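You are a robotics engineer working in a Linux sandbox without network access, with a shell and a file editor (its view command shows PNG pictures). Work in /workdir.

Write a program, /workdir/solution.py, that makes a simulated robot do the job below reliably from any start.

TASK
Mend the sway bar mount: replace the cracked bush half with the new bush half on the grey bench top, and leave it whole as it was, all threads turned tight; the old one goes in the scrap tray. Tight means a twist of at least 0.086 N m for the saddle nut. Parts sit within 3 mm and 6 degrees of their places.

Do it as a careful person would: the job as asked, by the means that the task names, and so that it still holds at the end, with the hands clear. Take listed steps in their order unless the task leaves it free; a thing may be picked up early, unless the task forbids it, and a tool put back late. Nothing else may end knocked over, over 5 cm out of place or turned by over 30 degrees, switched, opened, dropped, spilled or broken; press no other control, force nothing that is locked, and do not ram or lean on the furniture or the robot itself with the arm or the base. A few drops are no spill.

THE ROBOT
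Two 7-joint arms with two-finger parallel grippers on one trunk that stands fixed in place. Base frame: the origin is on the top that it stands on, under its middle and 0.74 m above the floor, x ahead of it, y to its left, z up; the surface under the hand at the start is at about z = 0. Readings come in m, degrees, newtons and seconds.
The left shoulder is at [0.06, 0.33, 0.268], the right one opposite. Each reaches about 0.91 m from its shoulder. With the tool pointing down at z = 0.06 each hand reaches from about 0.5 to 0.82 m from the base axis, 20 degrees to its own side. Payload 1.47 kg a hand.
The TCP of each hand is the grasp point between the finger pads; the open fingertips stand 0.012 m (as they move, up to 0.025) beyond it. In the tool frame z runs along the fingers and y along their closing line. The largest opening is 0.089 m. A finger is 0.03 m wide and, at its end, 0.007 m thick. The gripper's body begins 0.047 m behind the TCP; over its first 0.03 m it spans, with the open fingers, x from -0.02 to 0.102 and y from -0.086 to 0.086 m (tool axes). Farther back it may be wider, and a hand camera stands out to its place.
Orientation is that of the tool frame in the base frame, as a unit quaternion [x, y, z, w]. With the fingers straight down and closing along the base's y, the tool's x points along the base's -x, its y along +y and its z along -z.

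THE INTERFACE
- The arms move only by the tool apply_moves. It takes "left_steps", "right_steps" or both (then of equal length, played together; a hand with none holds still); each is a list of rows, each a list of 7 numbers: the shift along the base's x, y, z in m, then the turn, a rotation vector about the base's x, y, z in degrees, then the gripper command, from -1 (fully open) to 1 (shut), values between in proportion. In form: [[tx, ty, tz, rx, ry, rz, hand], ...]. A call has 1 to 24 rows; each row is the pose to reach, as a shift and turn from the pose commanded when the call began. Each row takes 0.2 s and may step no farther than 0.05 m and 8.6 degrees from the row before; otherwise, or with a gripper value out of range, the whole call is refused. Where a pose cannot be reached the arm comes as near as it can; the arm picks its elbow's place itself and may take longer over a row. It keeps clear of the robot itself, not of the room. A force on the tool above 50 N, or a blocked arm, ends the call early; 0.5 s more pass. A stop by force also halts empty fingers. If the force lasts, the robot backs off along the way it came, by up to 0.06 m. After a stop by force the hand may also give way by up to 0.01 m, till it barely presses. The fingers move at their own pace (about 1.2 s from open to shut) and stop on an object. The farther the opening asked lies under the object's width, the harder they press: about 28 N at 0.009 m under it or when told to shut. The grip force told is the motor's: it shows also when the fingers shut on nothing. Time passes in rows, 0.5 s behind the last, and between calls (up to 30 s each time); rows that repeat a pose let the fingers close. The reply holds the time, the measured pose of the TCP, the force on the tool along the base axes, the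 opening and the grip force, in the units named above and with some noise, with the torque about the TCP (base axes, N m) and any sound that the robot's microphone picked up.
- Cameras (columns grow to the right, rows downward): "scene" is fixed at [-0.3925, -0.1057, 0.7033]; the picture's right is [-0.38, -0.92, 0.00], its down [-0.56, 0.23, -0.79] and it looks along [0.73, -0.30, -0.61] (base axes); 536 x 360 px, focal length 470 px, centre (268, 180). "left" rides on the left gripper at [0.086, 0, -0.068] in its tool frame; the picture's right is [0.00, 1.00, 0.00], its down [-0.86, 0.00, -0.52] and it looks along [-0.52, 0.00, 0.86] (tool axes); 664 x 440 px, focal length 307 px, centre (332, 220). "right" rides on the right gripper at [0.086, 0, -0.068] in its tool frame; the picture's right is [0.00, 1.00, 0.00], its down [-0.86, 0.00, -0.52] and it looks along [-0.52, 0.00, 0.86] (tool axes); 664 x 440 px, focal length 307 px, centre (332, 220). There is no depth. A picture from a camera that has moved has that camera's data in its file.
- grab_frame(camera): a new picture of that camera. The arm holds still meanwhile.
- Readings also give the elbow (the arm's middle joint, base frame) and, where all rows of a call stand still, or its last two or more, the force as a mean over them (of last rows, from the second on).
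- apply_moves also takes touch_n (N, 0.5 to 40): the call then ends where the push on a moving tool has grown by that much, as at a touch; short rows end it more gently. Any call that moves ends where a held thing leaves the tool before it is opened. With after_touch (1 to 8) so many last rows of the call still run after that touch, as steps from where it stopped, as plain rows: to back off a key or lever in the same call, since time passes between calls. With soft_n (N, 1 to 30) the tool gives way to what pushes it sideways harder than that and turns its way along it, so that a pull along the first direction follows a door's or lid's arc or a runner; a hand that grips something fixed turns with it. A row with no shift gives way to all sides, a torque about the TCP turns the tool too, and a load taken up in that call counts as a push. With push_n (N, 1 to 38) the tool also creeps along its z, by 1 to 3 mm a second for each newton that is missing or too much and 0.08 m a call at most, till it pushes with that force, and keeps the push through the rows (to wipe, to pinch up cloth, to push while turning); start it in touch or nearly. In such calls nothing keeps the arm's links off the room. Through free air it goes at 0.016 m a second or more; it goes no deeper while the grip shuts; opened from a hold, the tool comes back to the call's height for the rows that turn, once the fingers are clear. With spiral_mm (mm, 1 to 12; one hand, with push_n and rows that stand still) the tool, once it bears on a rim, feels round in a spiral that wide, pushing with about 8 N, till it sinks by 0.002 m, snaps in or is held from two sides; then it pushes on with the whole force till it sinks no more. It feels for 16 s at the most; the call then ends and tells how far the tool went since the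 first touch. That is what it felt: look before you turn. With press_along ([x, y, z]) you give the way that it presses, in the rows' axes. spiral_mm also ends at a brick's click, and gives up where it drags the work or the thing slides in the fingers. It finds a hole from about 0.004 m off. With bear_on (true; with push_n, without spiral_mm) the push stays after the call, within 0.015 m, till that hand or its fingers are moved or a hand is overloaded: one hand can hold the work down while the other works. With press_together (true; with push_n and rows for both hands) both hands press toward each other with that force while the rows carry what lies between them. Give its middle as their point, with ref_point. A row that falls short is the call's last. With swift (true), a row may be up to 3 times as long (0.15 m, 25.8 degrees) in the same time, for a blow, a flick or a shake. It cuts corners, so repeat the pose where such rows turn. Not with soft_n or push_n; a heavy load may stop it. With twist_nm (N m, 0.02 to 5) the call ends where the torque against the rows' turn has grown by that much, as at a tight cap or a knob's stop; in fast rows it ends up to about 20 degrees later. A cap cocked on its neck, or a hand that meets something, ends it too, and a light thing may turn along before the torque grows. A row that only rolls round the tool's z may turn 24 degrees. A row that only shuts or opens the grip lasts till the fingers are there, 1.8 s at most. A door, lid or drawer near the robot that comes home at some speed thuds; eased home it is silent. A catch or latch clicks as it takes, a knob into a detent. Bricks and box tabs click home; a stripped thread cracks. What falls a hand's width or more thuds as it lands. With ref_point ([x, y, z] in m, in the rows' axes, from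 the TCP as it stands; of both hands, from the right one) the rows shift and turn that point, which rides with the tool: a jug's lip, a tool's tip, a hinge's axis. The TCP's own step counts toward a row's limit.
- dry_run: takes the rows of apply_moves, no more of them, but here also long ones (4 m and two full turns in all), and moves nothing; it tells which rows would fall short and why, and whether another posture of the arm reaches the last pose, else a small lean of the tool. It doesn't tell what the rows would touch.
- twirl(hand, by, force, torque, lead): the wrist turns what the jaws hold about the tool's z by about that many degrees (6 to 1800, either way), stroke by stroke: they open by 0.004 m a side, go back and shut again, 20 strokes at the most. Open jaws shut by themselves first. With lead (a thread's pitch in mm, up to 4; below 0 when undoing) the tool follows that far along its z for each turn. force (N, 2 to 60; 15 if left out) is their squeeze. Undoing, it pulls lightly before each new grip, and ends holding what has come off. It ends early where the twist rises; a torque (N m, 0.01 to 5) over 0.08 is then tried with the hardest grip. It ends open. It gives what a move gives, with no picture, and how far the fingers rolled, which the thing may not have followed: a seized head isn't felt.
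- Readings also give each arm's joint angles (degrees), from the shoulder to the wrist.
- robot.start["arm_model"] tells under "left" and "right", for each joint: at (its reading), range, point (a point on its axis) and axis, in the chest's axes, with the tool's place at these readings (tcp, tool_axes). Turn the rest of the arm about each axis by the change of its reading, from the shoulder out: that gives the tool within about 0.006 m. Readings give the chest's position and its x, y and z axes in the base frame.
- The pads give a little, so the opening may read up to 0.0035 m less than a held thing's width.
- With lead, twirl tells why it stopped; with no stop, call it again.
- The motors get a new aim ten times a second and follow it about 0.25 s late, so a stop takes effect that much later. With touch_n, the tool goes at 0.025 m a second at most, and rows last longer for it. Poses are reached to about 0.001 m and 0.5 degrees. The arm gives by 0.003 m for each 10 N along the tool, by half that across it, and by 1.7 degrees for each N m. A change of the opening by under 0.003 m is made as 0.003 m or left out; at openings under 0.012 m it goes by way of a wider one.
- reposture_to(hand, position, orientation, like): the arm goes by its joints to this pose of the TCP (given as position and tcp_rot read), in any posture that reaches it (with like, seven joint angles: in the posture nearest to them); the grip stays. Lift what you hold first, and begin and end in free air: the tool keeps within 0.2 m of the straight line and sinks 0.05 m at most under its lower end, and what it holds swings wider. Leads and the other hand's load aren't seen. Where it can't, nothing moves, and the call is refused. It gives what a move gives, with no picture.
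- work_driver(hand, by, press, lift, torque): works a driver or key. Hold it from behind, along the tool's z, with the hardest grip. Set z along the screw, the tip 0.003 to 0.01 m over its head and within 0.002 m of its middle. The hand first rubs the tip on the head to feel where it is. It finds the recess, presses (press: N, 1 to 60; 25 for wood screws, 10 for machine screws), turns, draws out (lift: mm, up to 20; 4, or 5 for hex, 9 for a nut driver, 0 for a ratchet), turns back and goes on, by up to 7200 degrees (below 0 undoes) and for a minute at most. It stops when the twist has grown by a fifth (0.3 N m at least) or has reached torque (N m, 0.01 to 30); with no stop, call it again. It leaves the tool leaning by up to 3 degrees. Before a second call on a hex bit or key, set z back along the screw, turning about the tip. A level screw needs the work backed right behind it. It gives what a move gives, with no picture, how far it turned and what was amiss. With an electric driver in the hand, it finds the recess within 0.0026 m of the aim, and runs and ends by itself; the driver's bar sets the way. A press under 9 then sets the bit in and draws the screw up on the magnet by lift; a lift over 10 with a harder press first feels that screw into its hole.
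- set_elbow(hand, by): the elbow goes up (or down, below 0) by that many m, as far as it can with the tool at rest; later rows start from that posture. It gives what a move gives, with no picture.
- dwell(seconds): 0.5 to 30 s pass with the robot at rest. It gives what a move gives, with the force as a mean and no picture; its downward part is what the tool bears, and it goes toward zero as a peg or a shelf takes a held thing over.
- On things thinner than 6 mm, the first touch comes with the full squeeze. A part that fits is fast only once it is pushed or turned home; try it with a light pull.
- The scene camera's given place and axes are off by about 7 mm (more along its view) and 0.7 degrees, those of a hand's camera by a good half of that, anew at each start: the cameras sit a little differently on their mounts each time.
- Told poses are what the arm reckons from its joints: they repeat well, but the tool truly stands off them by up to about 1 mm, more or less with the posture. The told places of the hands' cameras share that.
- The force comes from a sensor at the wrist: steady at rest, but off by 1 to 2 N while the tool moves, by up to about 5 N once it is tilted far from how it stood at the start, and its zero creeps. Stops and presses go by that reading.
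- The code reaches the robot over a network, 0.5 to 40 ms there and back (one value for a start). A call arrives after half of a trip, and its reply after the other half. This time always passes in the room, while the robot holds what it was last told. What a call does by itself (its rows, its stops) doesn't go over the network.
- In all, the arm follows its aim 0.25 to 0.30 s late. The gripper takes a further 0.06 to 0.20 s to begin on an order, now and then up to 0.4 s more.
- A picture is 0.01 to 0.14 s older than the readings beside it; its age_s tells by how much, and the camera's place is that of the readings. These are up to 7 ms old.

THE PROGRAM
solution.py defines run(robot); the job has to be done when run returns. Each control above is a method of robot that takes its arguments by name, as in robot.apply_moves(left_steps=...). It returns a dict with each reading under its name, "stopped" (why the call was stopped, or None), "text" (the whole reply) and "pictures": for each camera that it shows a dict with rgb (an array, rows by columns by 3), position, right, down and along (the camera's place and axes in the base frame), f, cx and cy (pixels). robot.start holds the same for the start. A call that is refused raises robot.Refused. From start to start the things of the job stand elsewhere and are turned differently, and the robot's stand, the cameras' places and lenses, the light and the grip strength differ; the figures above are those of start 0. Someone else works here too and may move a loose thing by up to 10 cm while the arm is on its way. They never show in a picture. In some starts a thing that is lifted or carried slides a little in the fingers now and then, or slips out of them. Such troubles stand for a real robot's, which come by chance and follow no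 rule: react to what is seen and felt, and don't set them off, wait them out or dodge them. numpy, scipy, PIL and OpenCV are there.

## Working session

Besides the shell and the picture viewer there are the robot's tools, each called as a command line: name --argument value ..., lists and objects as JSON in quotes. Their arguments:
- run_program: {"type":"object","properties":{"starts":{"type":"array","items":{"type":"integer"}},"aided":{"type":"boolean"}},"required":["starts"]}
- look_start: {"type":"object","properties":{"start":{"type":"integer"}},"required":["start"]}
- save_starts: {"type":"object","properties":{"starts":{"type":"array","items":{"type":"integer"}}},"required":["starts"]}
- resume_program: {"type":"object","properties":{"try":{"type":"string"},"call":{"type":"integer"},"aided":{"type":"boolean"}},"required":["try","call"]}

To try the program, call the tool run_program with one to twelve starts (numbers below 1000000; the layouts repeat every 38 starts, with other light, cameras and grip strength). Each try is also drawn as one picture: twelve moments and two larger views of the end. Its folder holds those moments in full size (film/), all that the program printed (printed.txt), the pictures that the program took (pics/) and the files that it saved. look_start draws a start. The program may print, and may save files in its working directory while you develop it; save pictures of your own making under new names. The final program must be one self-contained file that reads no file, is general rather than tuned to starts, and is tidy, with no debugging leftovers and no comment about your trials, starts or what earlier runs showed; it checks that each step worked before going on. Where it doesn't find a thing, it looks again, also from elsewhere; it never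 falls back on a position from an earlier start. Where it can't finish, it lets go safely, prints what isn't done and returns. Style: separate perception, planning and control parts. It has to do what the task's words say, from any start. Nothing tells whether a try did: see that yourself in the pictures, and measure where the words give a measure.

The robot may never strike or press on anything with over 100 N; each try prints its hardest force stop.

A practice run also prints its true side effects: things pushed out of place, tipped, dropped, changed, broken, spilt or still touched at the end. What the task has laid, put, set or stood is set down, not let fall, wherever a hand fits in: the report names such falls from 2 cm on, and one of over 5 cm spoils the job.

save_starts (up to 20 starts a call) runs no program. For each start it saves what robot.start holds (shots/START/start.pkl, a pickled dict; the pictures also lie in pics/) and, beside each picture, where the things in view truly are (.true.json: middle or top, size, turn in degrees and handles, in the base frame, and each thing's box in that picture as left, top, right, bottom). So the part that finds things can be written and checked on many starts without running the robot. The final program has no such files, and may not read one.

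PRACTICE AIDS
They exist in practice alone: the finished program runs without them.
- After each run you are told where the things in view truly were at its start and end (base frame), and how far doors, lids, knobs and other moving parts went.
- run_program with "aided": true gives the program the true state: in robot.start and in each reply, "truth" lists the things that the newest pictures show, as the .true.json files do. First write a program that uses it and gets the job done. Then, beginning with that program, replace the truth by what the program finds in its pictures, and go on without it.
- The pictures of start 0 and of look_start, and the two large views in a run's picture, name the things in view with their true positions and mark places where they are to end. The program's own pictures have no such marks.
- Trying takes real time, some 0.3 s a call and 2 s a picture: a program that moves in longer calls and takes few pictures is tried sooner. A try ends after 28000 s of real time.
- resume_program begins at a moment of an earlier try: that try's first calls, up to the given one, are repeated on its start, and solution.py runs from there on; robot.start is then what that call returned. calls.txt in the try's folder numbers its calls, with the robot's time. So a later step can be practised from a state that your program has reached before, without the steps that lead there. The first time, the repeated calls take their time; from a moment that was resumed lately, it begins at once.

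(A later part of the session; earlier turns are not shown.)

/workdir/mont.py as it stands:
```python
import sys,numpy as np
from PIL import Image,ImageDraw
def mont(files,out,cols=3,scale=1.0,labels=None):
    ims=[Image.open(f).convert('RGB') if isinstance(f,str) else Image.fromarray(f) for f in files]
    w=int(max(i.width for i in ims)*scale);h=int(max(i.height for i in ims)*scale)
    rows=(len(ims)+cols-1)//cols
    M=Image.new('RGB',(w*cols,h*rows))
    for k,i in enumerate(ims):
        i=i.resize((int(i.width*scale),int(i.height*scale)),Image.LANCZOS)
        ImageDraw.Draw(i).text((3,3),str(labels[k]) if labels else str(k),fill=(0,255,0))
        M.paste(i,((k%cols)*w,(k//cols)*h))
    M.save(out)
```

View /workdir/pics/m0.png

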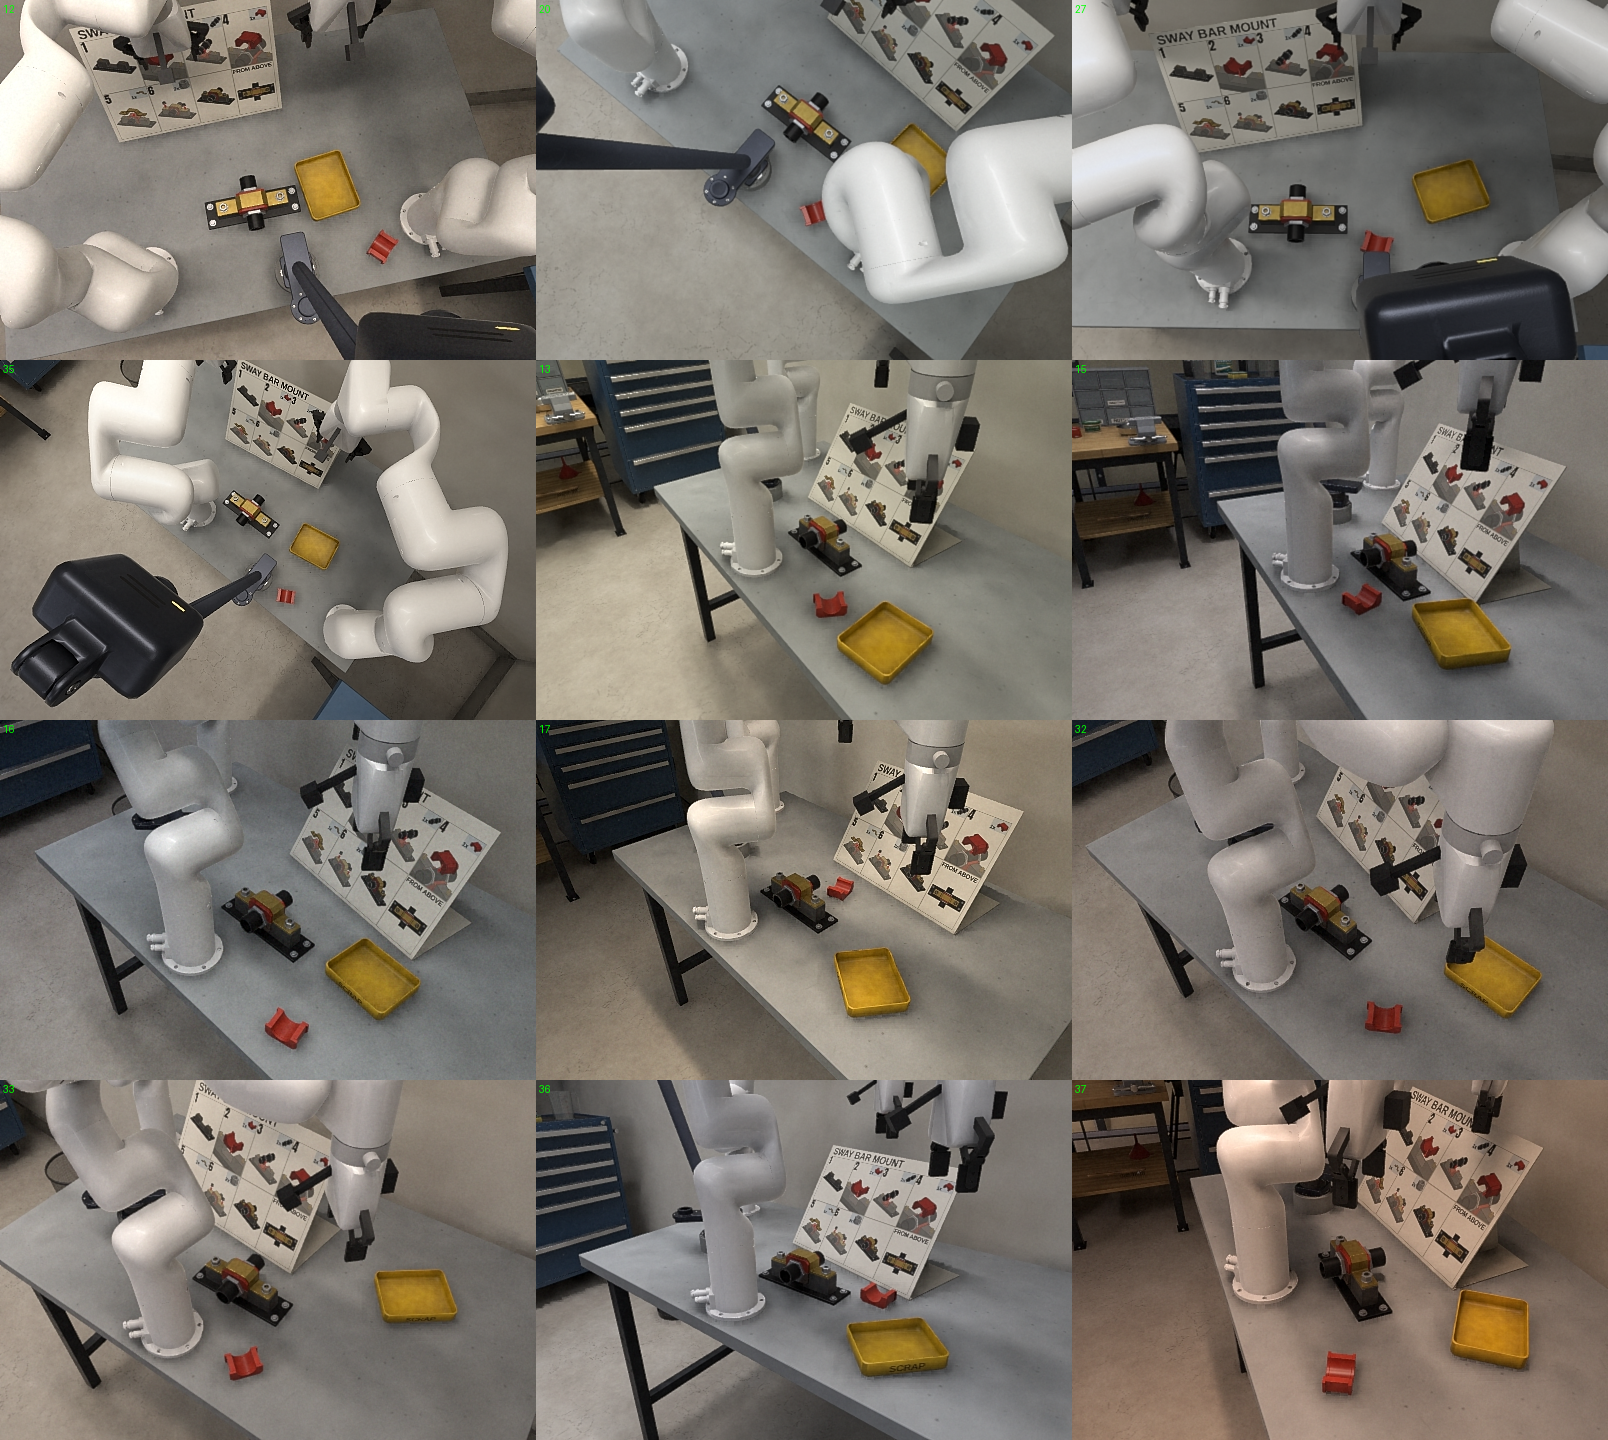

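```bash
cd /workdir; cat > lib0.py <<'E'
import numpy as np, math
from scipy.spatial.transform import Rotation as Rot
def down(yaw):
    """tool frame pointing down, tool x along azimuth yaw (deg)"""
    a=math.radians(yaw); x=np.array([math.cos(a),math.sin(a),0]); z=np.array([0,0,-1.]); return np.column_stack([x,np.cross(z,x),z])
class B:
    def __init__(s,robot):
        s.r=robot; s.last=robot.start; s.g={'left':-1,'right':-1}
    def pose(s,h):
        return np.array(s.last[h+'_position']),Rot.from_quat(s.last[h+'_tcp_rot']).as_matrix()
    def rows(s,h,p,R=None,step=0.045,ang=8):
        p0,R0=s.pose(h); d=np.array(p)-p0
        rv=np.zeros(3) if R is None else Rot.from_matrix(R@R0.T).as_rotvec(degrees=True)
        n=max(1,math.ceil(np.linalg.norm(d)/step),math.ceil(np.linalg.norm(rv)/ang))
        return [list(d*k/n)+list(rv*k/n)+[s.g[h]] for k in range(1,n+1)]
    def go(s,h,p,R=None,step=0.045,**kw):
        for _ in range(3):
            rows=s.rows(h,p,R,step)
            s.last=s.r.apply_moves(**{h+'_steps':rows[:24]},**kw)
            if s.last['stopped']: print('STOP',s.last['stopped'])
            if len(rows)<=24 or s.last['stopped']: break
        return s.last
    def grip(s,h,g):
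        s.g[h]=g
        s.last=s.r.apply_moves(**{h+'_steps':[[0,0,0,0,0,0,g]]}); return s.last
    def pic(s,h):
        return s.r.grab_frame(camera=h)
E
cat lib0.py > solution.py; cat >> solution.py <<'E'
def run(robot):
    b=B(robot)
    print([k for k in dir(robot) if not k.startswith('_')])
    r=b.go('left',[0.30,-0.15,0.36])
    print(r['text']); print(r.keys(), r['pictures'].keys())
    r=b.go('left',[0.212,-0.255,0.25],down(135))
    print(r['text'])
    r=b.pic('left'); print(r['text']); print(r.keys())
    r=b.go('left',[0.212,-0.255,0.12],down(135))
    print(r['text'])
    b.pic('left'); b.pic('scene')
    r=b.go('left',[0.212,-0.255,0.12],down(45))
    print(r['text'])
    b.pic('left')
    r=b.go('left',[0.212,-0.255,0.12],down(-45))
    print(r['text'])
    b.pic('left'); b.pic('scene')
    r=b.go('left',[0.3,-0.15,0.36],down(45))
    r=b.go('left',[0.3,0.0,0.36],down(135))
    for yaw in (-45,45,135,180):
        rows=b.rows('right',[0.212,-0.255,0.25],down(yaw),step=0.2,ang=30)
        l=rows[-1]
        rows+= [[l[0],l[1],l[2]-d]+l[3:] for d in (0.05,0.1,0.15,0.2)]
        r=robot.dry_run(right_steps=rows); print(yaw,r['text'], {k:v for k,v in r.items() if k not in('text',)})
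E
```

```text
(no output)
```

run_program --starts '[3]' --aided true

```text
start 3: the program ran to its end; ended at 10 s after 17 calls; force stops 0; side effects: none; picture: runs/004_start3/film.png
truly, at the start (base frame, m): bush half middle [0.248, -0.391, 0.014], turned -146.0 degrees; bar stub middle [0.212, -0.255, 0.048], turned -45.0 degrees; bush half middle [0.212, -0.255, 0.063], turned -45.0 degrees; saddle clamp middle [0.212, -0.255, 0.066], turned -45.0 degrees; saddle nut middle [0.165, -0.208, 0.061], turned -45.0 degrees; saddle nut middle [0.259, -0.301, 0.061], turned -45.0 degrees; cracked bush half middle [0.212, -0.255, 0.034], turned -45.0 degrees; tray top [0.532, -0.321, 0.004], turned -70.0 degrees; leaflet middle [0.342, -0.043, 0.133], turned -44.0 degrees; scrap tray middle [0.532, -0.321, 0.015], turned -70.0 degrees
truly, at the end (base frame, m): bush half middle [0.248, -0.391, 0.014], turned -146.0 degrees; bar stub middle [0.212, -0.255, 0.048], turned -45.0 degrees; bush half middle [0.212, -0.255, 0.063], turned -45.0 degrees; saddle clamp middle [0.212, -0.255, 0.066], turned -45.0 degrees; saddle nut middle [0.165, -0.208, 0.061], turned -45.0 degrees; saddle nut middle [0.259, -0.301, 0.061], turned -45.0 degrees; cracked bush half middle [0.212, -0.255, 0.034], turned -45.0 degrees; tray top [0.532, -0.321, 0.004], turned -70.0 degrees; leaflet middle [0.342, -0.043, 0.133], turned -44.0 degrees; scrap tray middle [0.532, -0.321, 0.015], turned -70.0 degrees
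5.0, 'tilt': 0, 'foot_top_z': [0.054, 0.067]}, {'name': 'saddle nut', 'centre': [0.259, -0.301, 0.061], 'size': [0.021, 0.02, 0.013], 'yaw': -45.0, 'tilt': 0, 'foot_top_z': [0.054, 0.067]}, {'name': 'cracked bush half', 'centre': [0.212, -0.255, 0.034], 'size': [0.065, 0.044, 0.029], 'yaw': -45.0, 'tilt': 0, 'foot_top_z': [0.02, 0.049]}, {'name': 'tray', 'top': [0.532, -0.321, 0.004], 'size': [0.144, 0.114], 'yaw': -70.0}, {'name': 'leaflet', 'centre': [0.342, -0.043, 0.133], 'size': [0.42, 0.193, 0.265], 'yaw': -44.0, 'tilt': 0, 'foot_top_z': [0.0, 0.265]}, {'name': 'scrap tray', 'centre': [0.532, -0.321, 0.015], 'size': [0.15, 0.12, 0.03], 'yaw': -70.0, 'tilt': 0, 'foot_top_z': [0.0, 0.03]}], 'pictures': {}}
180 right hand would fall short: row 2, 3, 4, 5, 6 (row 2: the arm would meet the robot's body; short by 0.007 m and 0.0 degrees; another posture of the arm reaches the last pose) {'stopped': None, 'right hand would fall short': "row 2, 3, 4, 5, 6 (row 2: the arm would meet the robot's body; short by 0.007 m and 0.0 degrees; another posture of the arm reaches the last pose)", 'truth': [{'name': 'bush half', 'centre': [0.248, -0.391, 0.014], 'size': [0.065, 0.044, 0.029], 'yaw': -146.0, 'tilt': 0, 'foot_top_z': [0.0, 0.029]}, {'name': 'bar stub', 'centre': [0.212, -0.255, 0.048], 'size': [0.053, 0.124, 0.046], 'yaw': -45.0, 'tilt': 3, 'foot_top_z': [0.024, 0.073]}, {'name': 'bush half', 'centre': [0.212, -0.255, 0.063], 'size': [0.065, 0.044, 0.029], 'yaw': -45.0, 'tilt': 180, 'foot_top_z': [0.049, 0.078]}, {'name': 'saddle clamp', 'centre': [0.212, -0.255, 0.066], 'size': [0.164, 0.032, 0.034], 'yaw': -45.0, 'tilt': 0, 'foot_top_z': [0.049, 0.083]}, {'name': 'saddle nut', 'centre': [0.165, -0.208, 0.061], 'size': [0.021, 0.02, 0.013], 'yaw': -45.0, 'tilt': 0, 'foot_top_z':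 [0.054, 0.067]}, {'name': 'saddle nut', 'centre': [0.259, -0.301, 0.061], 'size': [0.021, 0.02, 0.013], 'yaw': -45.0, 'tilt': 0, 'foot_top_z': [0.054, 0.067]}, {'name': 'cracked bush half', 'centre': [0.212, -0.255, 0.034], 'size': [0.065, 0.044, 0.029], 'yaw': -45.0, 'tilt': 0, 'foot_top_z': [0.02, 0.049]}, {'name': 'tray', 'top': [0.532, -0.321, 0.004], 'size': [0.144, 0.114], 'yaw': -70.0}, {'name': 'leaflet', 'centre': [0.342, -0.043, 0.133], 'size': [0.42, 0.193, 0.265], 'yaw': -44.0, 'tilt': 0, 'foot_top_z': [0.0, 0.265]}, {'name': 'scrap tray', 'centre': [0.532, -0.321, 0.015], 'size': [0.15, 0.12, 0.03], 'yaw': -70.0, 'tilt': 0, 'foot_top_z': [0.0, 0.03]}], 'pictures': {}}
```

```bash
cd /workdir/runs/004_start3; ls . pics film; cut -c1-330 printed.txt | grep -v -E '^(right_|chest)'; cat calls.txt | cut -c1-200
```

```text
.:
calls.txt
film
film.png
pics
printed.txt
solution.py

film:
00_0s.png
01_0s.png
02_4s.png
03_4s.png
04_4s.png
05_4s.png
06_6s.png
07_6s.png
08_6s.png
09_6s.png
10_10s.png
11_10s.png

pics:
000_left.json
000_left.png
000_right.json
000_right.png
000_scene.json
000_scene.png
003_left.json
003_left.png
005_left.json
005_left.png
006_scene.json
006_scene.png
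008_left.json
008_left.png
010_left.json
010_left.png
011_scene.json
011_scene.png
['Refused', 'start']
clock: 1.2
left_position: [0.2998, -0.1498, 0.3598]
left_tcp_rot: [0.0, 1.0, 0.001, 0.002]
left_force: [-0.1, -0.1, -0.2]
left_wrist_torque: [0.01, -0.01, 0.0]
left_opening: 0.0889
left_finger_force: 0.1
left_joint angles: [50.6, 13.0, 15.4, 79.6, -3.6, 87.9, -114.1]
left_elbow: [0.122, 0.2319, 0.5418]
left joints allow a turn about the tool's z of: [60.0, -290.0]
dict_keys(['stopped', 'text', 'clock', 'left_position', 'left_tcp_rot', 'left_force', 'left_wrist_torque', 'left_opening', 'left_finger_force', 'left_joint angles', 'left_elbow', 'right_position', 'right_tcp_rot', 'right_force', 'right_wrist_torque', 'right_opening', 'right_finger_force', 'right_joint angles', 'right_elbow', "le
clock: 2.8
left_position: [0.2305, -0.2326, 0.2737]
left_tcp_rot: [0.304, 0.953, 0.001, -0.001]
left_force: [-0.4, -0.3, -0.4]
left_wrist_torque: [0.03, -0.04, 0.01]
left_opening: 0.0889
left_finger_force: 0.0
left_joint angles: [55.9, 24.0, 22.7, 79.6, -9.3, 78.3, -136.6]
left_elbow: [0.135, 0.1829, 0.5161]
left hand out of reach, approached as far as the arm can: row 5 (row 5: the arm would meet the other arm; short by 0.009 m and 2.0 degrees)
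left joints allow a turn about the tool's z of: [0.0, -10.0]
taken
dict_keys(['stopped', 'text', 'taken', 'truth', 'pictures'])
clock: 3.6
left_position: [0.2307, -0.2325, 0.2726]
left_tcp_rot: [0.302, 0.953, 0.0, 0.0]
left_force: [-0.2, -0.1, -0.2]
left_wrist_torque: [0.02, -0.03, 0.0]
left_opening: 0.0889
left_finger_force: 0.0
left_joint angles: [55.8, 24.0, 22.7, 79.9, -9.2, 78.0, -136.5]
left_elbow: [0.135, 0.1829, 0.5161]
left hand out of reach, approached as far as the arm can: row 1 (row 1: the arm would meet the other arm; short by 0.038 m and 2.0 degrees)
left joints allow a turn about the tool's z of: [0.0, -10.0]
clock: 4.4
left_position: [0.2307, -0.2325, 0.2725]
left_tcp_rot: [0.302, 0.953, 0.0, 0.0]
left_force: [-0.4, -0.2, -0.3]
left_wrist_torque: [0.03, -0.05, 0.0]
left_opening: 0.0889
left_finger_force: 0.2
left_joint angles: [55.8, 24.0, 22.7, 79.9, -9.2, 78.0, -136.5]
left_elbow: [0.135, 0.1829, 0.5161]
left hand out of reach, approached as far as the arm can: row 1 (row 1: the arm would meet the other arm; short by 0.012 m and 8.0 degrees)
left joints allow a turn about the tool's z of: [0.0, -10.0]
clock: 5.5
left_position: [0.2294, -0.2339, 0.2611]
left_tcp_rot: [0.202, 0.979, 0.0, -0.001]
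left_force: [-0.2, -0.2, -0.7]
left_wrist_torque: [0.03, -0.03, 0.0]
left_opening: 0.0889
left_finger_force: 0.0
left_joint angles: [57.0, 24.1, 21.2, 81.4, -8.7, 76.2, -124.7]
left_elbow: [0.134, 0.1817, 0.5162]
left hand out of reach, approached as far as the arm can: row 2 (row 2: the arm would meet the other arm; short by 0.003 m and 3.0 degrees)
left joints allow a turn about the tool's z of: [0.0, 0.0]
-45 every row is in reach {'stopped': None, 'every row is in reach': '', 'truth': [{'name': 'bush half', 'centre': [0.248, -0.391, 0.014], 'size': [0.065, 0.044, 0.029], 'yaw': -146.0, 'tilt': 0, 'foot_top_z': [0.0, 0.029]}, {'name': 'bar stub', 'centre': [0.212, -0.255, 0.048], 'size': [0.053, 0.124, 0.046], 'yaw': -45.0, 'tilt
45 right hand would fall short: row 4, 5, 6, 7, 8, 9 (row 4: the arm would meet the robot's body; short by 0.05 m and 21.0 degrees; another posture of the arm reaches the last pose) {'stopped': None, 'right hand would fall short': "row 4, 5, 6, 7, 8, 9 (row 4: the arm would meet the robot's body; short by 0.05 m and 21.0 degrees
135 right hand would fall short: row 2, 3, 4, 5, 6 (row 2: the arm would meet the robot's body; short by 0.057 m and 8.0 degrees; another posture of the arm reaches the last pose) {'stopped': None, 'right hand would fall short': "row 2, 3, 4, 5, 6 (row 2: the arm would meet the robot's body; short by 0.057 m and 8.0 degrees; ano
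180 right hand would fall short: row 2, 3, 4, 5, 6 (row 2: the arm would meet the robot's body; short by 0.007 m and 0.0 degrees; another posture of the arm reaches the last pose) {'stopped': None, 'right hand would fall short': "row 2, 3, 4, 5, 6 (row 2: the arm would meet the robot's body; short by 0.007 m and 0.0 degrees; ano
1 1.2 s apply_moves
2 2.8 s apply_moves
3 2.8 s grab_frame
4 3.6 s apply_moves
5 3.6 s grab_frame
6 3.6 s grab_frame
7 4.4 s apply_moves
8 4.5 s grab_frame
9 5.5 s apply_moves
10 5.5 s grab_frame
11 5.5 s grab_frame
12 8.1 s apply_moves
13 10.1 s apply_moves
14 10.1 s dry_run
15 10.2 s dry_run
16 10.2 s dry_run
17 10.2 s dry_run
```

View /workdir/runs/004_start3/film.png

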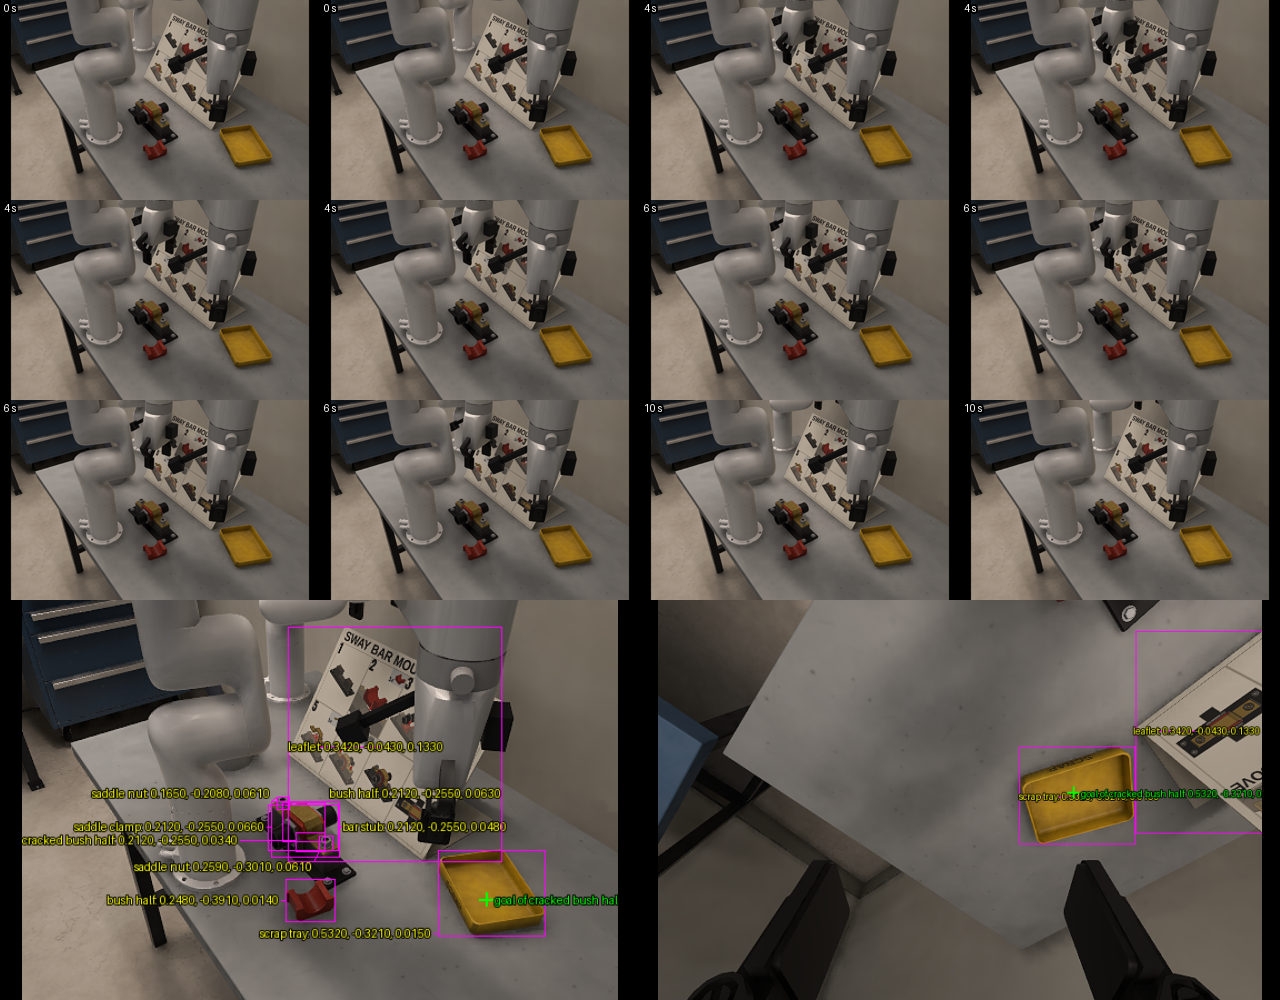

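View /workdir/runs/004_start3/pics/010_left.png

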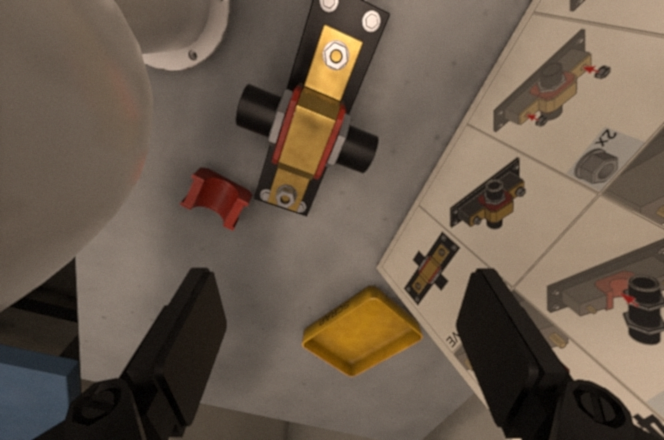

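```bash
cd /workdir; cat lib0.py > solution.py; cat >> solution.py <<'E'
def rep(r,h='right'):
    print({k:v for k,v in r.items() if (k.startswith(h) and k not in (h+'_wrist_torque',h+'_finger_force',h+'_elbow'))})
def run(robot):
    b=B(robot)
    r=b.go('left',[0.35,0.25,0.40])
    h='right'
    r=b.go(h,[0.35,-0.40,0.25],down(-135)); rep(r)
    r=b.go(h,[0.30,-0.35,0.2],down(-45)); rep(r)
    b.pic(h)
    r=b.go(h,[0.212,-0.255,0.2],down(-45)); rep(r)
    b.pic(h)
    r=b.go(h,[0.212,-0.255,0.115],down(-45)); rep(r)
    b.pic(h);b.pic('scene')
    r=b.go(h,[0.259,-0.301,0.11],down(-45)); rep(r)
    b.pic(h)
    r=b.go(h,[0.165,-0.208,0.11],down(-45)); rep(r)
    b.pic(h)
    r=b.go(h,[0.165,-0.208,0.11],down(45)); rep(r)
    b.pic(h)
    r=b.go(h,[0.212,-0.255,0.11],down(45)); rep(r)
    b.pic(h)
    r=b.go(h,[0.25,-0.215,0.11],down(45)); rep(r)
    b.pic(h)
    r=b.go(h,[0.25,-0.215,0.11],down(135)); rep(r)
    b.pic(h)
    r=b.go(h,[0.25,-0.39,0.11],down(45)); rep(r)
    r=b.go(h,[0.25,-0.39,0.06],down(0)); rep(r)
    b.pic(h)
    r=b.go(h,[0.25,-0.39,0.06],down(-56)); rep(r)
    b.pic(h)
E
```

```text
(no output)
```

run_program --starts '[3]'

```text
start 3: the program ran to its end; ended at 28 s after 26 calls; force stops 0; side effects: none; picture: runs/005_start3/film.png
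truly, at the start (base frame, m): bush half middle [0.248, -0.391, 0.014], turned -146.0 degrees; bar stub middle [0.212, -0.255, 0.048], turned -45.0 degrees; bush half middle [0.212, -0.255, 0.063], turned -45.0 degrees; saddle clamp middle [0.212, -0.255, 0.066], turned -45.0 degrees; saddle nut middle [0.165, -0.208, 0.061], turned -45.0 degrees; saddle nut middle [0.259, -0.301, 0.061], turned -45.0 degrees; cracked bush half middle [0.212, -0.255, 0.034], turned -45.0 degrees; tray top [0.532, -0.321, 0.004], turned -70.0 degrees; leaflet middle [0.342, -0.043, 0.133], turned -44.0 degrees; scrap tray middle [0.532, -0.321, 0.015], turned -70.0 degrees
truly, at the end (base frame, m): bush half middle [0.248, -0.391, 0.014], turned -146.0 degrees; bar stub middle [0.212, -0.255, 0.048], turned -45.0 degrees; saddle clamp middle [0.212, -0.255, 0.066], turned -45.0 degrees; saddle nut middle [0.259, -0.301, 0.061], turned -45.0 degrees; cracked bush half middle [0.212, -0.255, 0.034], turned -45.0 degrees; tray top [0.532, -0.321, 0.004], turned -70.0 degrees; scrap tray middle [0.532, -0.321, 0.015], turned -70.0 degrees; leaflet middle [0.342, -0.043, 0.133], turned -44.0 degrees
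[0.1, -0.1, -0.2], 'right_opening': 0.0889, 'right_joint angles': [-5.3, -54.4, 17.4, 177.0, 17.4, 57.2, 40.6], "right joints allow a turn about the tool's z of": [90.0, -280.0]}
{'right_position': [0.1654, -0.2072, 0.1101], 'right_tcp_rot': [0.925, -0.381, 0.004, 0.001], 'right_force': [-0.1, -0.1, 0.2], 'right_opening': 0.0889, 'right_joint angles': [76.5, -79.5, -36.0, 181.1, -36.5, 78.7, 122.1], "right joints allow a turn about the tool's z of": [50.0, -240.0]}
{'right_position': [0.1648, -0.2079, 0.1102], 'right_tcp_rot': [0.925, 0.381, -0.002, -0.001], 'right_force': [0.0, -0.2, 0.1], 'right_opening': 0.0889, 'right_joint angles': [91.1, -92.6, -50.8, 178.7, -50.7, 93.3, 45.3], "right joints allow a turn about the tool's z of": [140.0, -150.0]}
{'right_position': [0.212, -0.256, 0.1097], 'right_tcp_rot': [0.925, 0.381, 0.003, 0.0], 'right_force': [-0.1, -0.1, 0.0], 'right_opening': 0.0889, 'right_joint angles': [77.0, -99.8, -57.1, 176.5, -57.8, 101.5, 29.1], "right joints allow a turn about the tool's z of": [170.0, -140.0]}
{'right_position': [0.2498, -0.2144, 0.1101], 'right_tcp_rot': [0.923, 0.385, -0.002, 0.005], 'right_force': [0.0, -0.1, -0.3], 'right_opening': 0.0889, 'right_joint angles': [94.4, -86.9, -63.6, 167.1, -63.6, 93.1, 37.5], "right joints allow a turn about the tool's z of": [220.0, -220.0]}
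{'right_position': [0.2505, -0.2156, 0.1102], 'right_tcp_rot': [0.381, 0.924, 0.0, -0.001], 'right_force': [-0.2, 0.2, -0.1], 'right_opening': 0.0889, 'right_joint angles': [98.6, -97.4, -65.3, 166.4, -67.4, 102.8, -49.3], "right joints allow a turn about the tool's z of": [320.0, -130.0]}
{'right_position': [0.2496, -0.39, 0.1103], 'right_tcp_rot': [0.924, 0.382, 0.0, -0.004], 'right_force': [-0.2, 0.3, -0.1], 'right_opening': 0.0889, 'right_joint angles': [43.1, -97.0, -62.4, 170.6, -63.4, 101.2, -10.2], "right joints allow a turn about the tool's z of": [260.0, -170.0]}
{'right_position': [0.2499, -0.3898, 0.0591], 'right_tcp_rot': [1.0, -0.004, -0.004, 0.003], 'right_force': [-0.1, -0.2, -0.1], 'right_opening': 0.0889, 'right_joint angles': [37.0, -88.4, -75.6, 174.9, -75.5, 90.2, 32.4], "right joints allow a turn about the tool's z of": [180.0, -210.0]}
{'right_position': [0.2499, -0.3893, 0.0603], 'right_tcp_rot': [0.885, -0.466, 0.002, 0.002], 'right_force': [-0.2, 0.1, 0.0], 'right_opening': 0.0889, 'right_joint angles': [34.4, -83.3, -73.4, 175.6, -73.3, 84.6, 85.8], "right joints allow a turn about the tool's z of": [120.0, -260.0]}
```

```bash
cd /workdir/runs/005_start3; head -5 printed.txt; ls pics/*.png; cd /workdir; python3 -c "
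from mont import *
import glob
L=sorted(glob.glob('runs/005_start3/pics/0*_right.png'))[1:]
print(L)
mont(L[1:],'pics/m0.png',3,labels=[l[-13:-10] for l in L[1:]],scale=0.9)
"
```

```text
{'right_position': [0.3494, -0.4004, 0.2499], 'right_tcp_rot': [-0.386, 0.923, -0.002, 0.0], 'right_force': [0.0, -0.1, -0.2], 'right_opening': 0.0889, 'right_joint angles': [-42.6, -39.2, 23.7, 144.4, 15.2, 72.7, 106.2], "right joints allow a turn about the tool's z of": [130.0, -360.0]}
{'right_position': [0.3006, -0.3499, 0.2003], 'right_tcp_rot': [0.923, -0.384, 0.002, 0.002], 'right_force': [-0.2, -0.2, 0.1], 'right_opening': 0.0889, 'right_joint angles': [-15.4, -48.4, 9.7, 159.7, 7.5, 68.3, 33.5], "right joints allow a turn about the tool's z of": [210.0, -290.0]}
{'right_position': [0.2116, -0.2554, 0.1995], 'right_tcp_rot': [0.923, -0.385, -0.001, 0.002], 'right_force': [0.0, -0.1, 0.0], 'right_opening': 0.0889, 'right_joint angles': [-1.1, -74.0, 20.5, 166.9, 19.6, 86.5, 48.8], "right joints allow a turn about the tool's z of": [20.0, -220.0]}
{'right_position': [0.2128, -0.2548, 0.1154], 'right_tcp_rot': [0.925, -0.381, -0.004, 0.0], 'right_force': [-0.2, -0.2, -0.1], 'right_opening': 0.0889, 'right_joint angles': [8.1, -69.9, 23.6, 180.0, 23.9, 70.2, 52.8], "right joints allow a turn about the tool's z of": [10.0, -230.0]}
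{'right_position': [0.2583, -0.3008, 0.1096], 'right_tcp_rot': [0.923, -0.384, -0.001, -0.004], 'right_force': [0.1, -0.1, -0.2], 'right_opening': 0.0889, 'right_joint angles': [-5.3, -54.4, 17.4, 177.0, 17.4, 57.2, 40.6], "right joints allow a turn about the tool's z of": [90.0, -280.0]}
pics/000_left.png
pics/000_right.png
pics/000_scene.png
pics/005_right.png
pics/007_right.png
pics/009_right.png
pics/010_scene.png
pics/012_right.png
pics/014_right.png
pics/017_right.png
pics/019_right.png
pics/021_right.png
pics/024_right.png
pics/027_right.png
pics/030_right.png
['runs/005_start3/pics/005_right.png', 'runs/005_start3/pics/007_right.png', 'runs/005_start3/pics/009_right.png', 'runs/005_start3/pics/012_right.png', 'runs/005_start3/pics/014_right.png', 'runs/005_start3/pics/017_right.png', 'runs/005_start3/pics/019_right.png', 'runs/005_start3/pics/021_right.png', 'runs/005_start3/pics/024_right.png', 'runs/005_start3/pics/027_right.png', 'runs/005_start3/pics/030_right.png']
```

View /workdir/pics/m0.png

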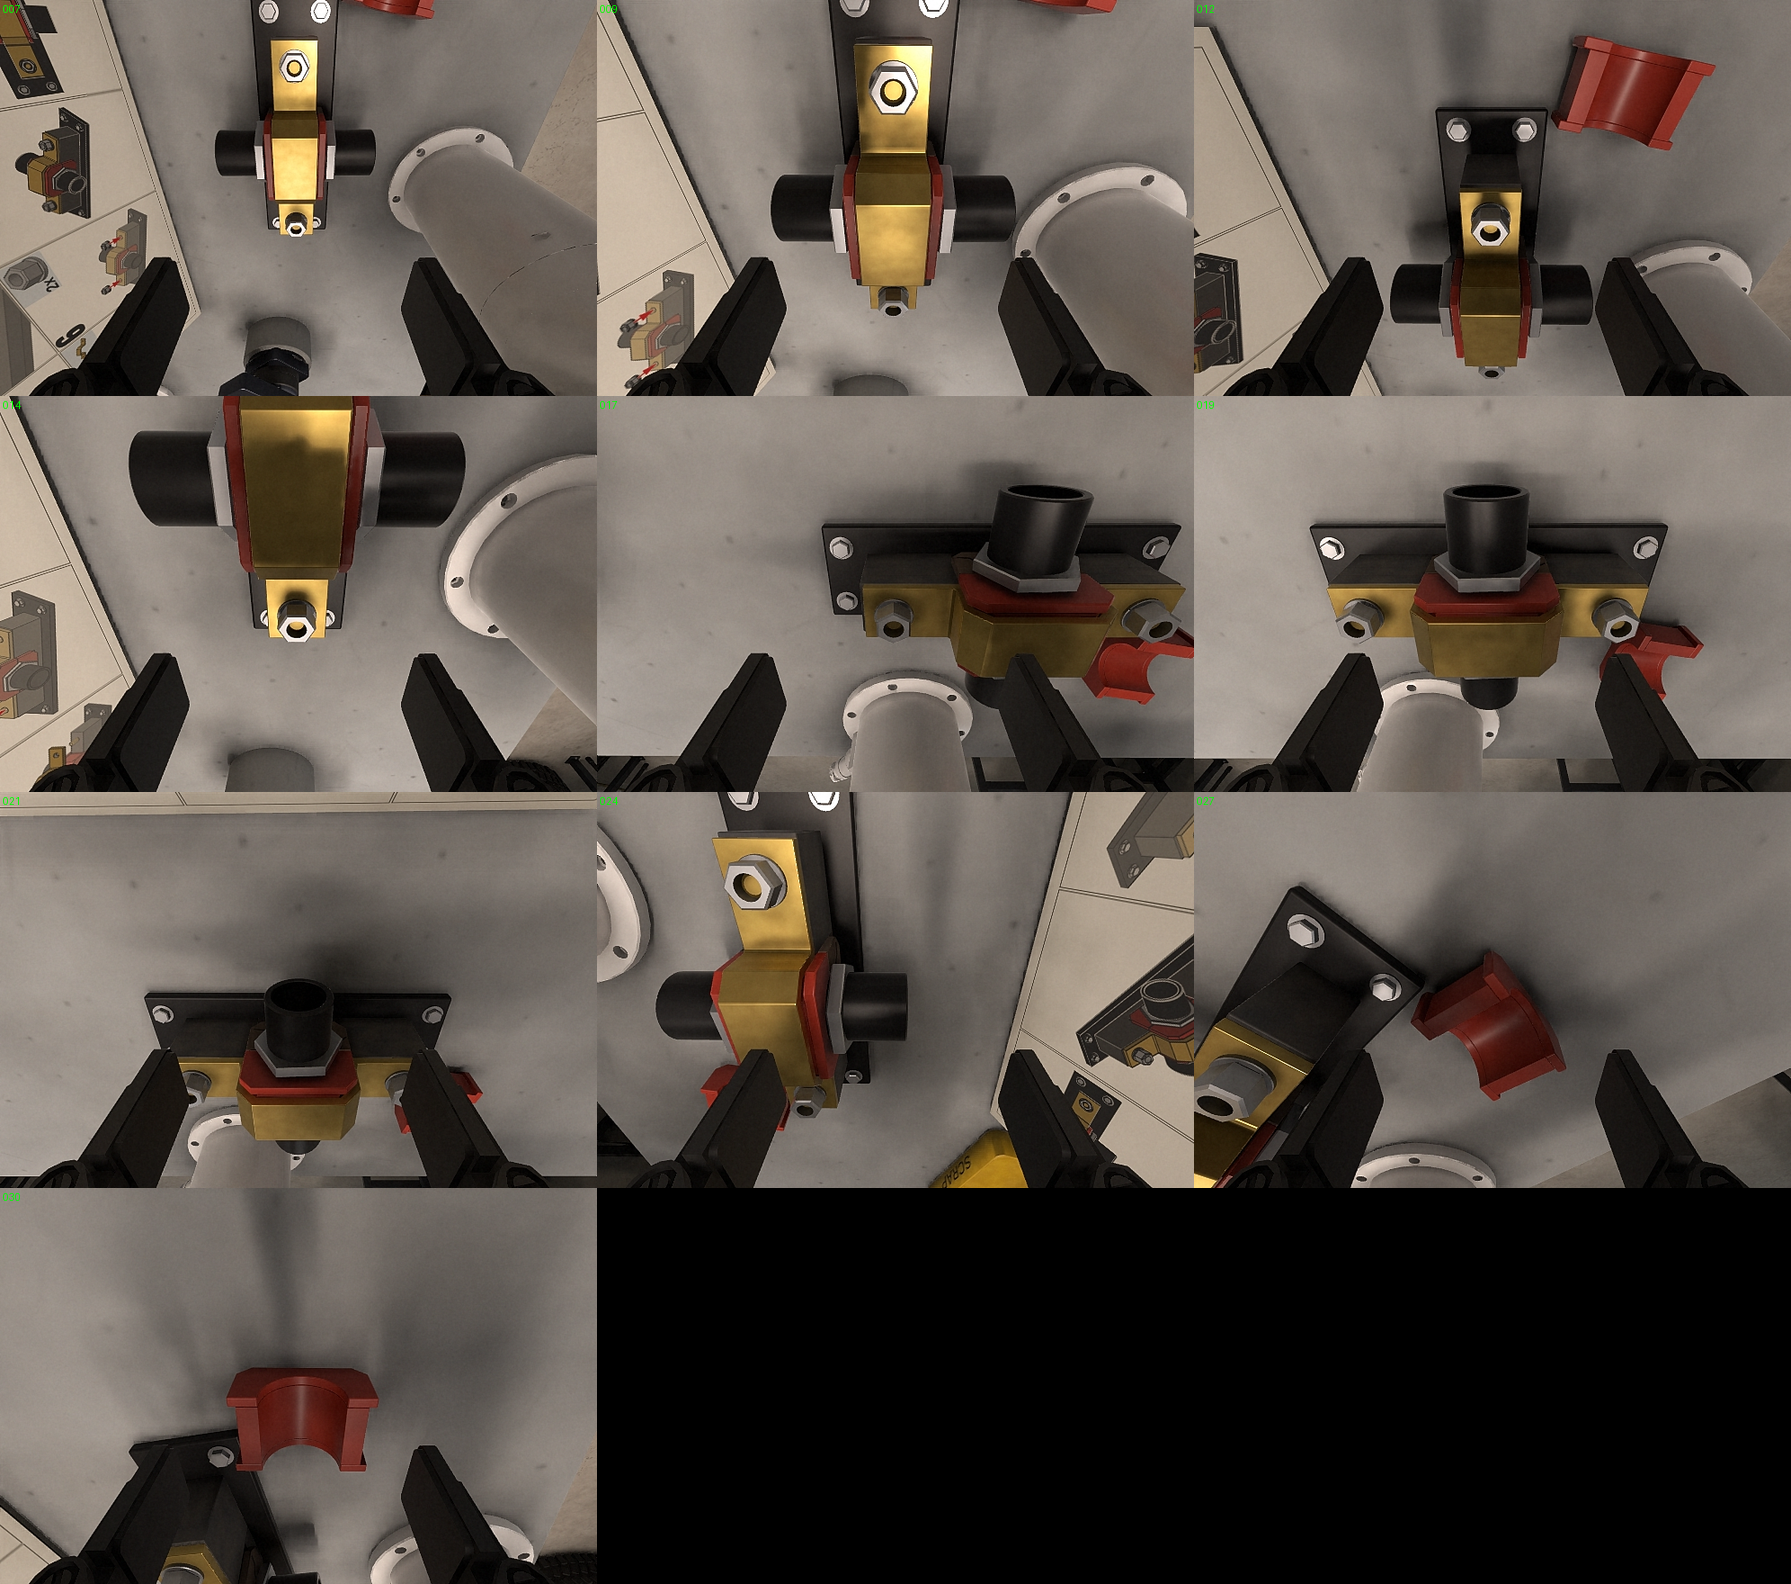

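```bash
cd /workdir; cat > crop.py <<'E'
from PIL import Image,ImageDraw
import numpy as np
def crop(f,box,s,grid=True):
    im=(Image.open(f).convert('RGB') if isinstance(f,str) else Image.fromarray(f)).crop(box)
    im=im.resize((im.width*s,im.height*s),Image.BICUBIC)
    if grid:
        d=ImageDraw.Draw(im)
        for x in range((box[0]//20+1)*20,box[2],20): d.line([((x-box[0])*s,0),((x-box[0])*s,6)],fill=(0,255,0)); d.text(((x-box[0])*s,7),str(x),fill=(0,255,0))
        for y in range((box[1]//20+1)*20,box[3],20): d.line([(0,(y-box[1])*s),(6,(y-box[1])*s)],fill=(0,255,0)); d.text((7,(y-box[1])*s),str(y),fill=(0,255,0))
    return np.array(im)
E
python3 -c "
from mont import *; from crop import *
p='runs/005_start3/pics/'
mont([crop(p+'009_right.png',(230,20,430,220),3),crop(p+'019_right.png',(120,90,320,290),3),crop(p+'030_right.png',(235,160,435,360),3)],'pics/m0.png',3)
import json
for s in range(38):
    t=json.load(open(f'shots/{s}/pics/000_scene.true.json'))['things']
    print(s,[(x['yaw'],x.get('tilt')) for x in t if x['name'] in('saddle nut','bar stub')],end=' ')
"
```

```text
0 [(-45.0, 3), (-45.0, 0), (-45.0, 0)] 1 [(-45.0, 3), (-45.0, 0)] 2 [(-45.0, 3), (-45.0, 0), (-45.0, 0)] 3 [(-45.0, 3), (-45.0, 0), (-45.0, 0)] 4 [(-45.0, 3), (-45.0, 0), (-45.0, 0)] 5 [(-45.0, 3), (-45.0, 0), (-45.0, 0)] 6 [(-45.0, 3), (-45.0, 0), (-45.0, 0)] 7 [(-45.0, 3), (-45.0, 0), (-45.0, 0)] 8 [(-45.0, 3), (-45.0, 0), (-45.0, 0)] 9 [(-45.0, 3), (-45.0, 0), (-45.0, 0)] 10 [(-45.0, 3), (-45.0, 0), (-45.0, 0)] 11 [(-45.0, 3), (-45.0, 0)] 12 [(-90.0, 3), (-90.0, 0), (-90.0, 0)] 13 [(-45.0, 3), (-45.0, 0), (-45.0, 0)] 14 [(-45.0, 3), (-45.0, 0), (-45.0, 0)] 15 [(-45.0, 3), (-45.0, 0), (-45.0, 0)] 16 [(-45.0, 3), (-45.0, 0), (-45.0, 0)] 17 [(-45.0, 3), (-45.0, 0), (-45.0, 0)] 18 [(-45.0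, 3), (-45.0, 0), (-45.0, 0)] 19 [(-45.0, 3), (-45.0, 0)] 20 [(-90.0, 3), (-90.0, 0), (-90.0, 0)] 21 [(-45.0, 3), (-45.0, 0), (-45.0, 0)] 22 [(-45.0, 3), (-45.0, 0), (-45.0, 0)] 23 [(-45.0, 3), (-45.0, 0), (-45.0, 0)] 24 [(-45.0, 3), (-45.0, 0), (-45.0, 0)] 25 [(-45.0, 3), (-45.0, 0), (-45.0, 0)] 26 [(-45.0, 3), (-45.0, 0), (-45.0, 0)] 27 [(-90.0, 3), (-90.0, 0), (-90.0, 0)] 28 [(-45.0, 3), (-45.0, 0), (-45.0, 0)] 29 [(-45.0, 3), (-45.0, 0), (-45.0, 0)] 30 [(-45.0, 3), (-45.0, 0), (-45.0, 0)] 31 [(-45.0, 3), (-45.0, 0), (-45.0, 0)] 32 [(-45.0, 3), (-45.0, 0), (-45.0, 0)] 33 [(-45.0, 3), (-45.0, 0), (-45.0, 0)] 34 [(-45.0, 3), (-45.0, 0), (-45.0, 0)] 35 [(-90.0, 3)] 36 [(-45.0, 3), (-45.0, 0), (-45.0, 0)] 37 [(-45.0, 3), (-45.0, 0), (-45.0, 0)] 
```

View /workdir/pics/m0.png

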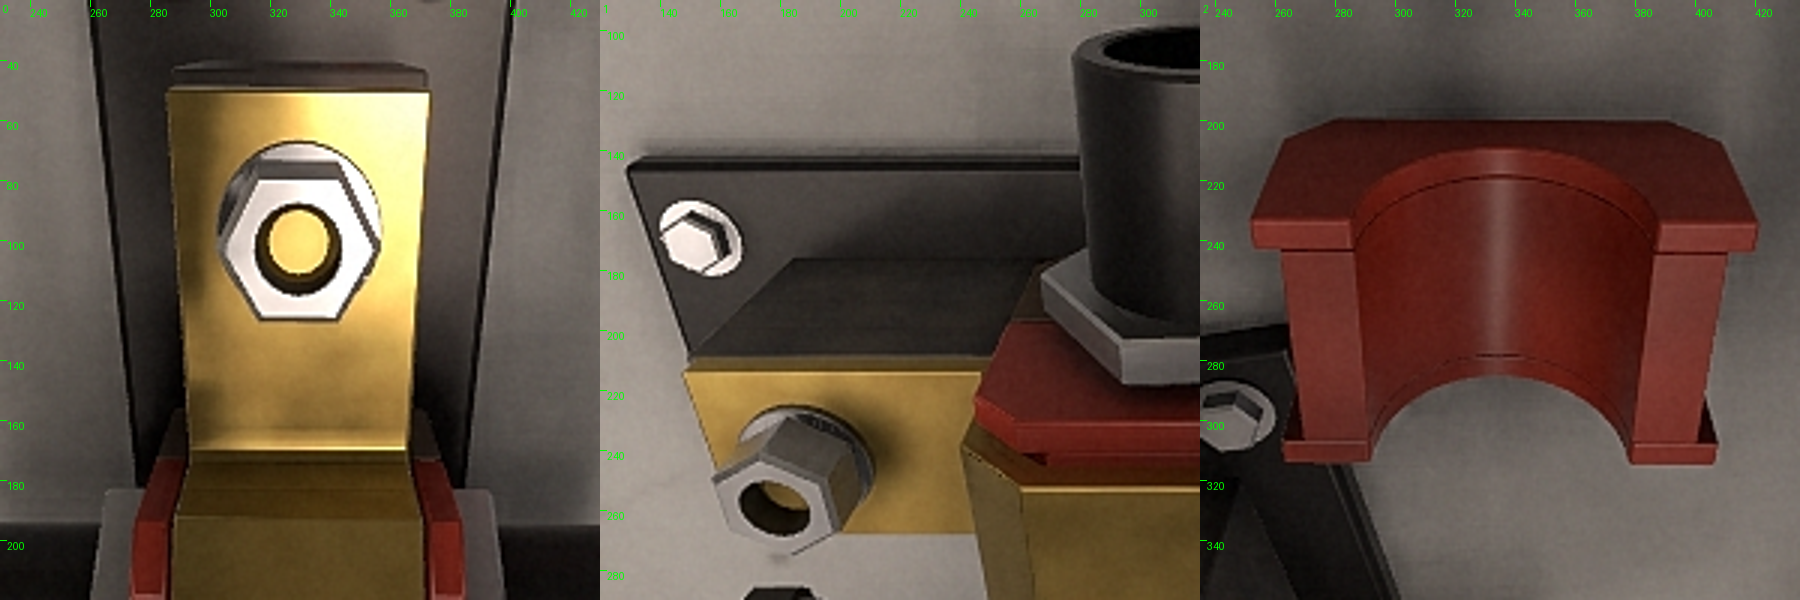

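```bash
cd /workdir; cat >> lib0.py <<'E'
def G(w): return float(np.clip(1-2*w/0.0889,-1,1))
def rep(r,tag='',h='right'):
    R=Rot.from_quat(r[h+'_tcp_rot']).as_matrix()
    skip=('text','truth','pictures','clock','chest position','chest axes','stopped')
    extra={k:v for k,v in r.items() if k not in skip and not k.startswith('left') and not k.startswith('right_') and not k.startswith('right joints')}
    print(tag,r['clock'],r[h+'_position'],'yaw %.1f tilt %.2f'%(math.degrees(math.atan2(R[1,0],R[0,0])),math.degrees(math.acos(min(1,-R[2,2])))),'F',r[h+'_force'],'T',r[h+'_wrist_torque'],'op',r[h+'_opening'],r[h+'_finger_force'],r['stopped'] or '',extra or '')
def tr(r,name):
    print('   ',[(t['name'],t['centre'],t['yaw'],t['tilt']) for t in r.get('truth',[]) if name in t['name']])
E
cat lib0.py > solution.py; cat >> solution.py <<'E'
def run(robot):
    b=B(robot)
    r=b.go('left',[0.35,0.25,0.40])
    h='right'
    r=b.go(h,[0.35,-0.42,0.25],down(-135))
    r=b.go(h,[0.36,-0.40,0.04],down(-15)); rep(r)
    for k in range(2):
        r=b.last=robot.dwell(seconds=0.5); rep(r,'dwell')
    for k in range(3):
        r=b.go(h,[0.36,-0.40,0.04],down(-15)); rep(r,'again')
    for w in (0.0889,0.07,0.052,0.044,0.032,0.017,0.0):
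        b.grip(h,G(w))
        r=b.go(h,[0.36,-0.40,0.005],down(-15),step=0.003,touch_n=3); rep(r,'touch %.3f'%w)
        r=b.last=robot.dwell(seconds=0.5); rep(r,'   dwell')
        b.go(h,[0.36,-0.40,0.033],down(-15))
    b.grip(h,G(0.032))
    b.go(h,[0.36,-0.40,0.12],down(-15))
    N=np.array([0.2588,-0.3013,0])
    r=b.go(h,N+[0,0,0.11],down(-15)); rep(r)
    r=b.go(h,N+[0,0,0.11],down(-15)); rep(r)
    b.pic(h)
    r=b.go(h,N+[0,0,0.083],down(-15),step=0.005,touch_n=4); rep(r)
    b.pic(h)
    r=b.grip(h,G(0.012)); rep(r,'grip')
    b.pic(h)
    r=b.last=robot.twirl(hand=h,by=-720,force=20,lead=-1.5); rep(r,'twirl'); print(r['text'])
    r=b.pic(h); tr(r,'nut')
E
```

```text
(no output)
```

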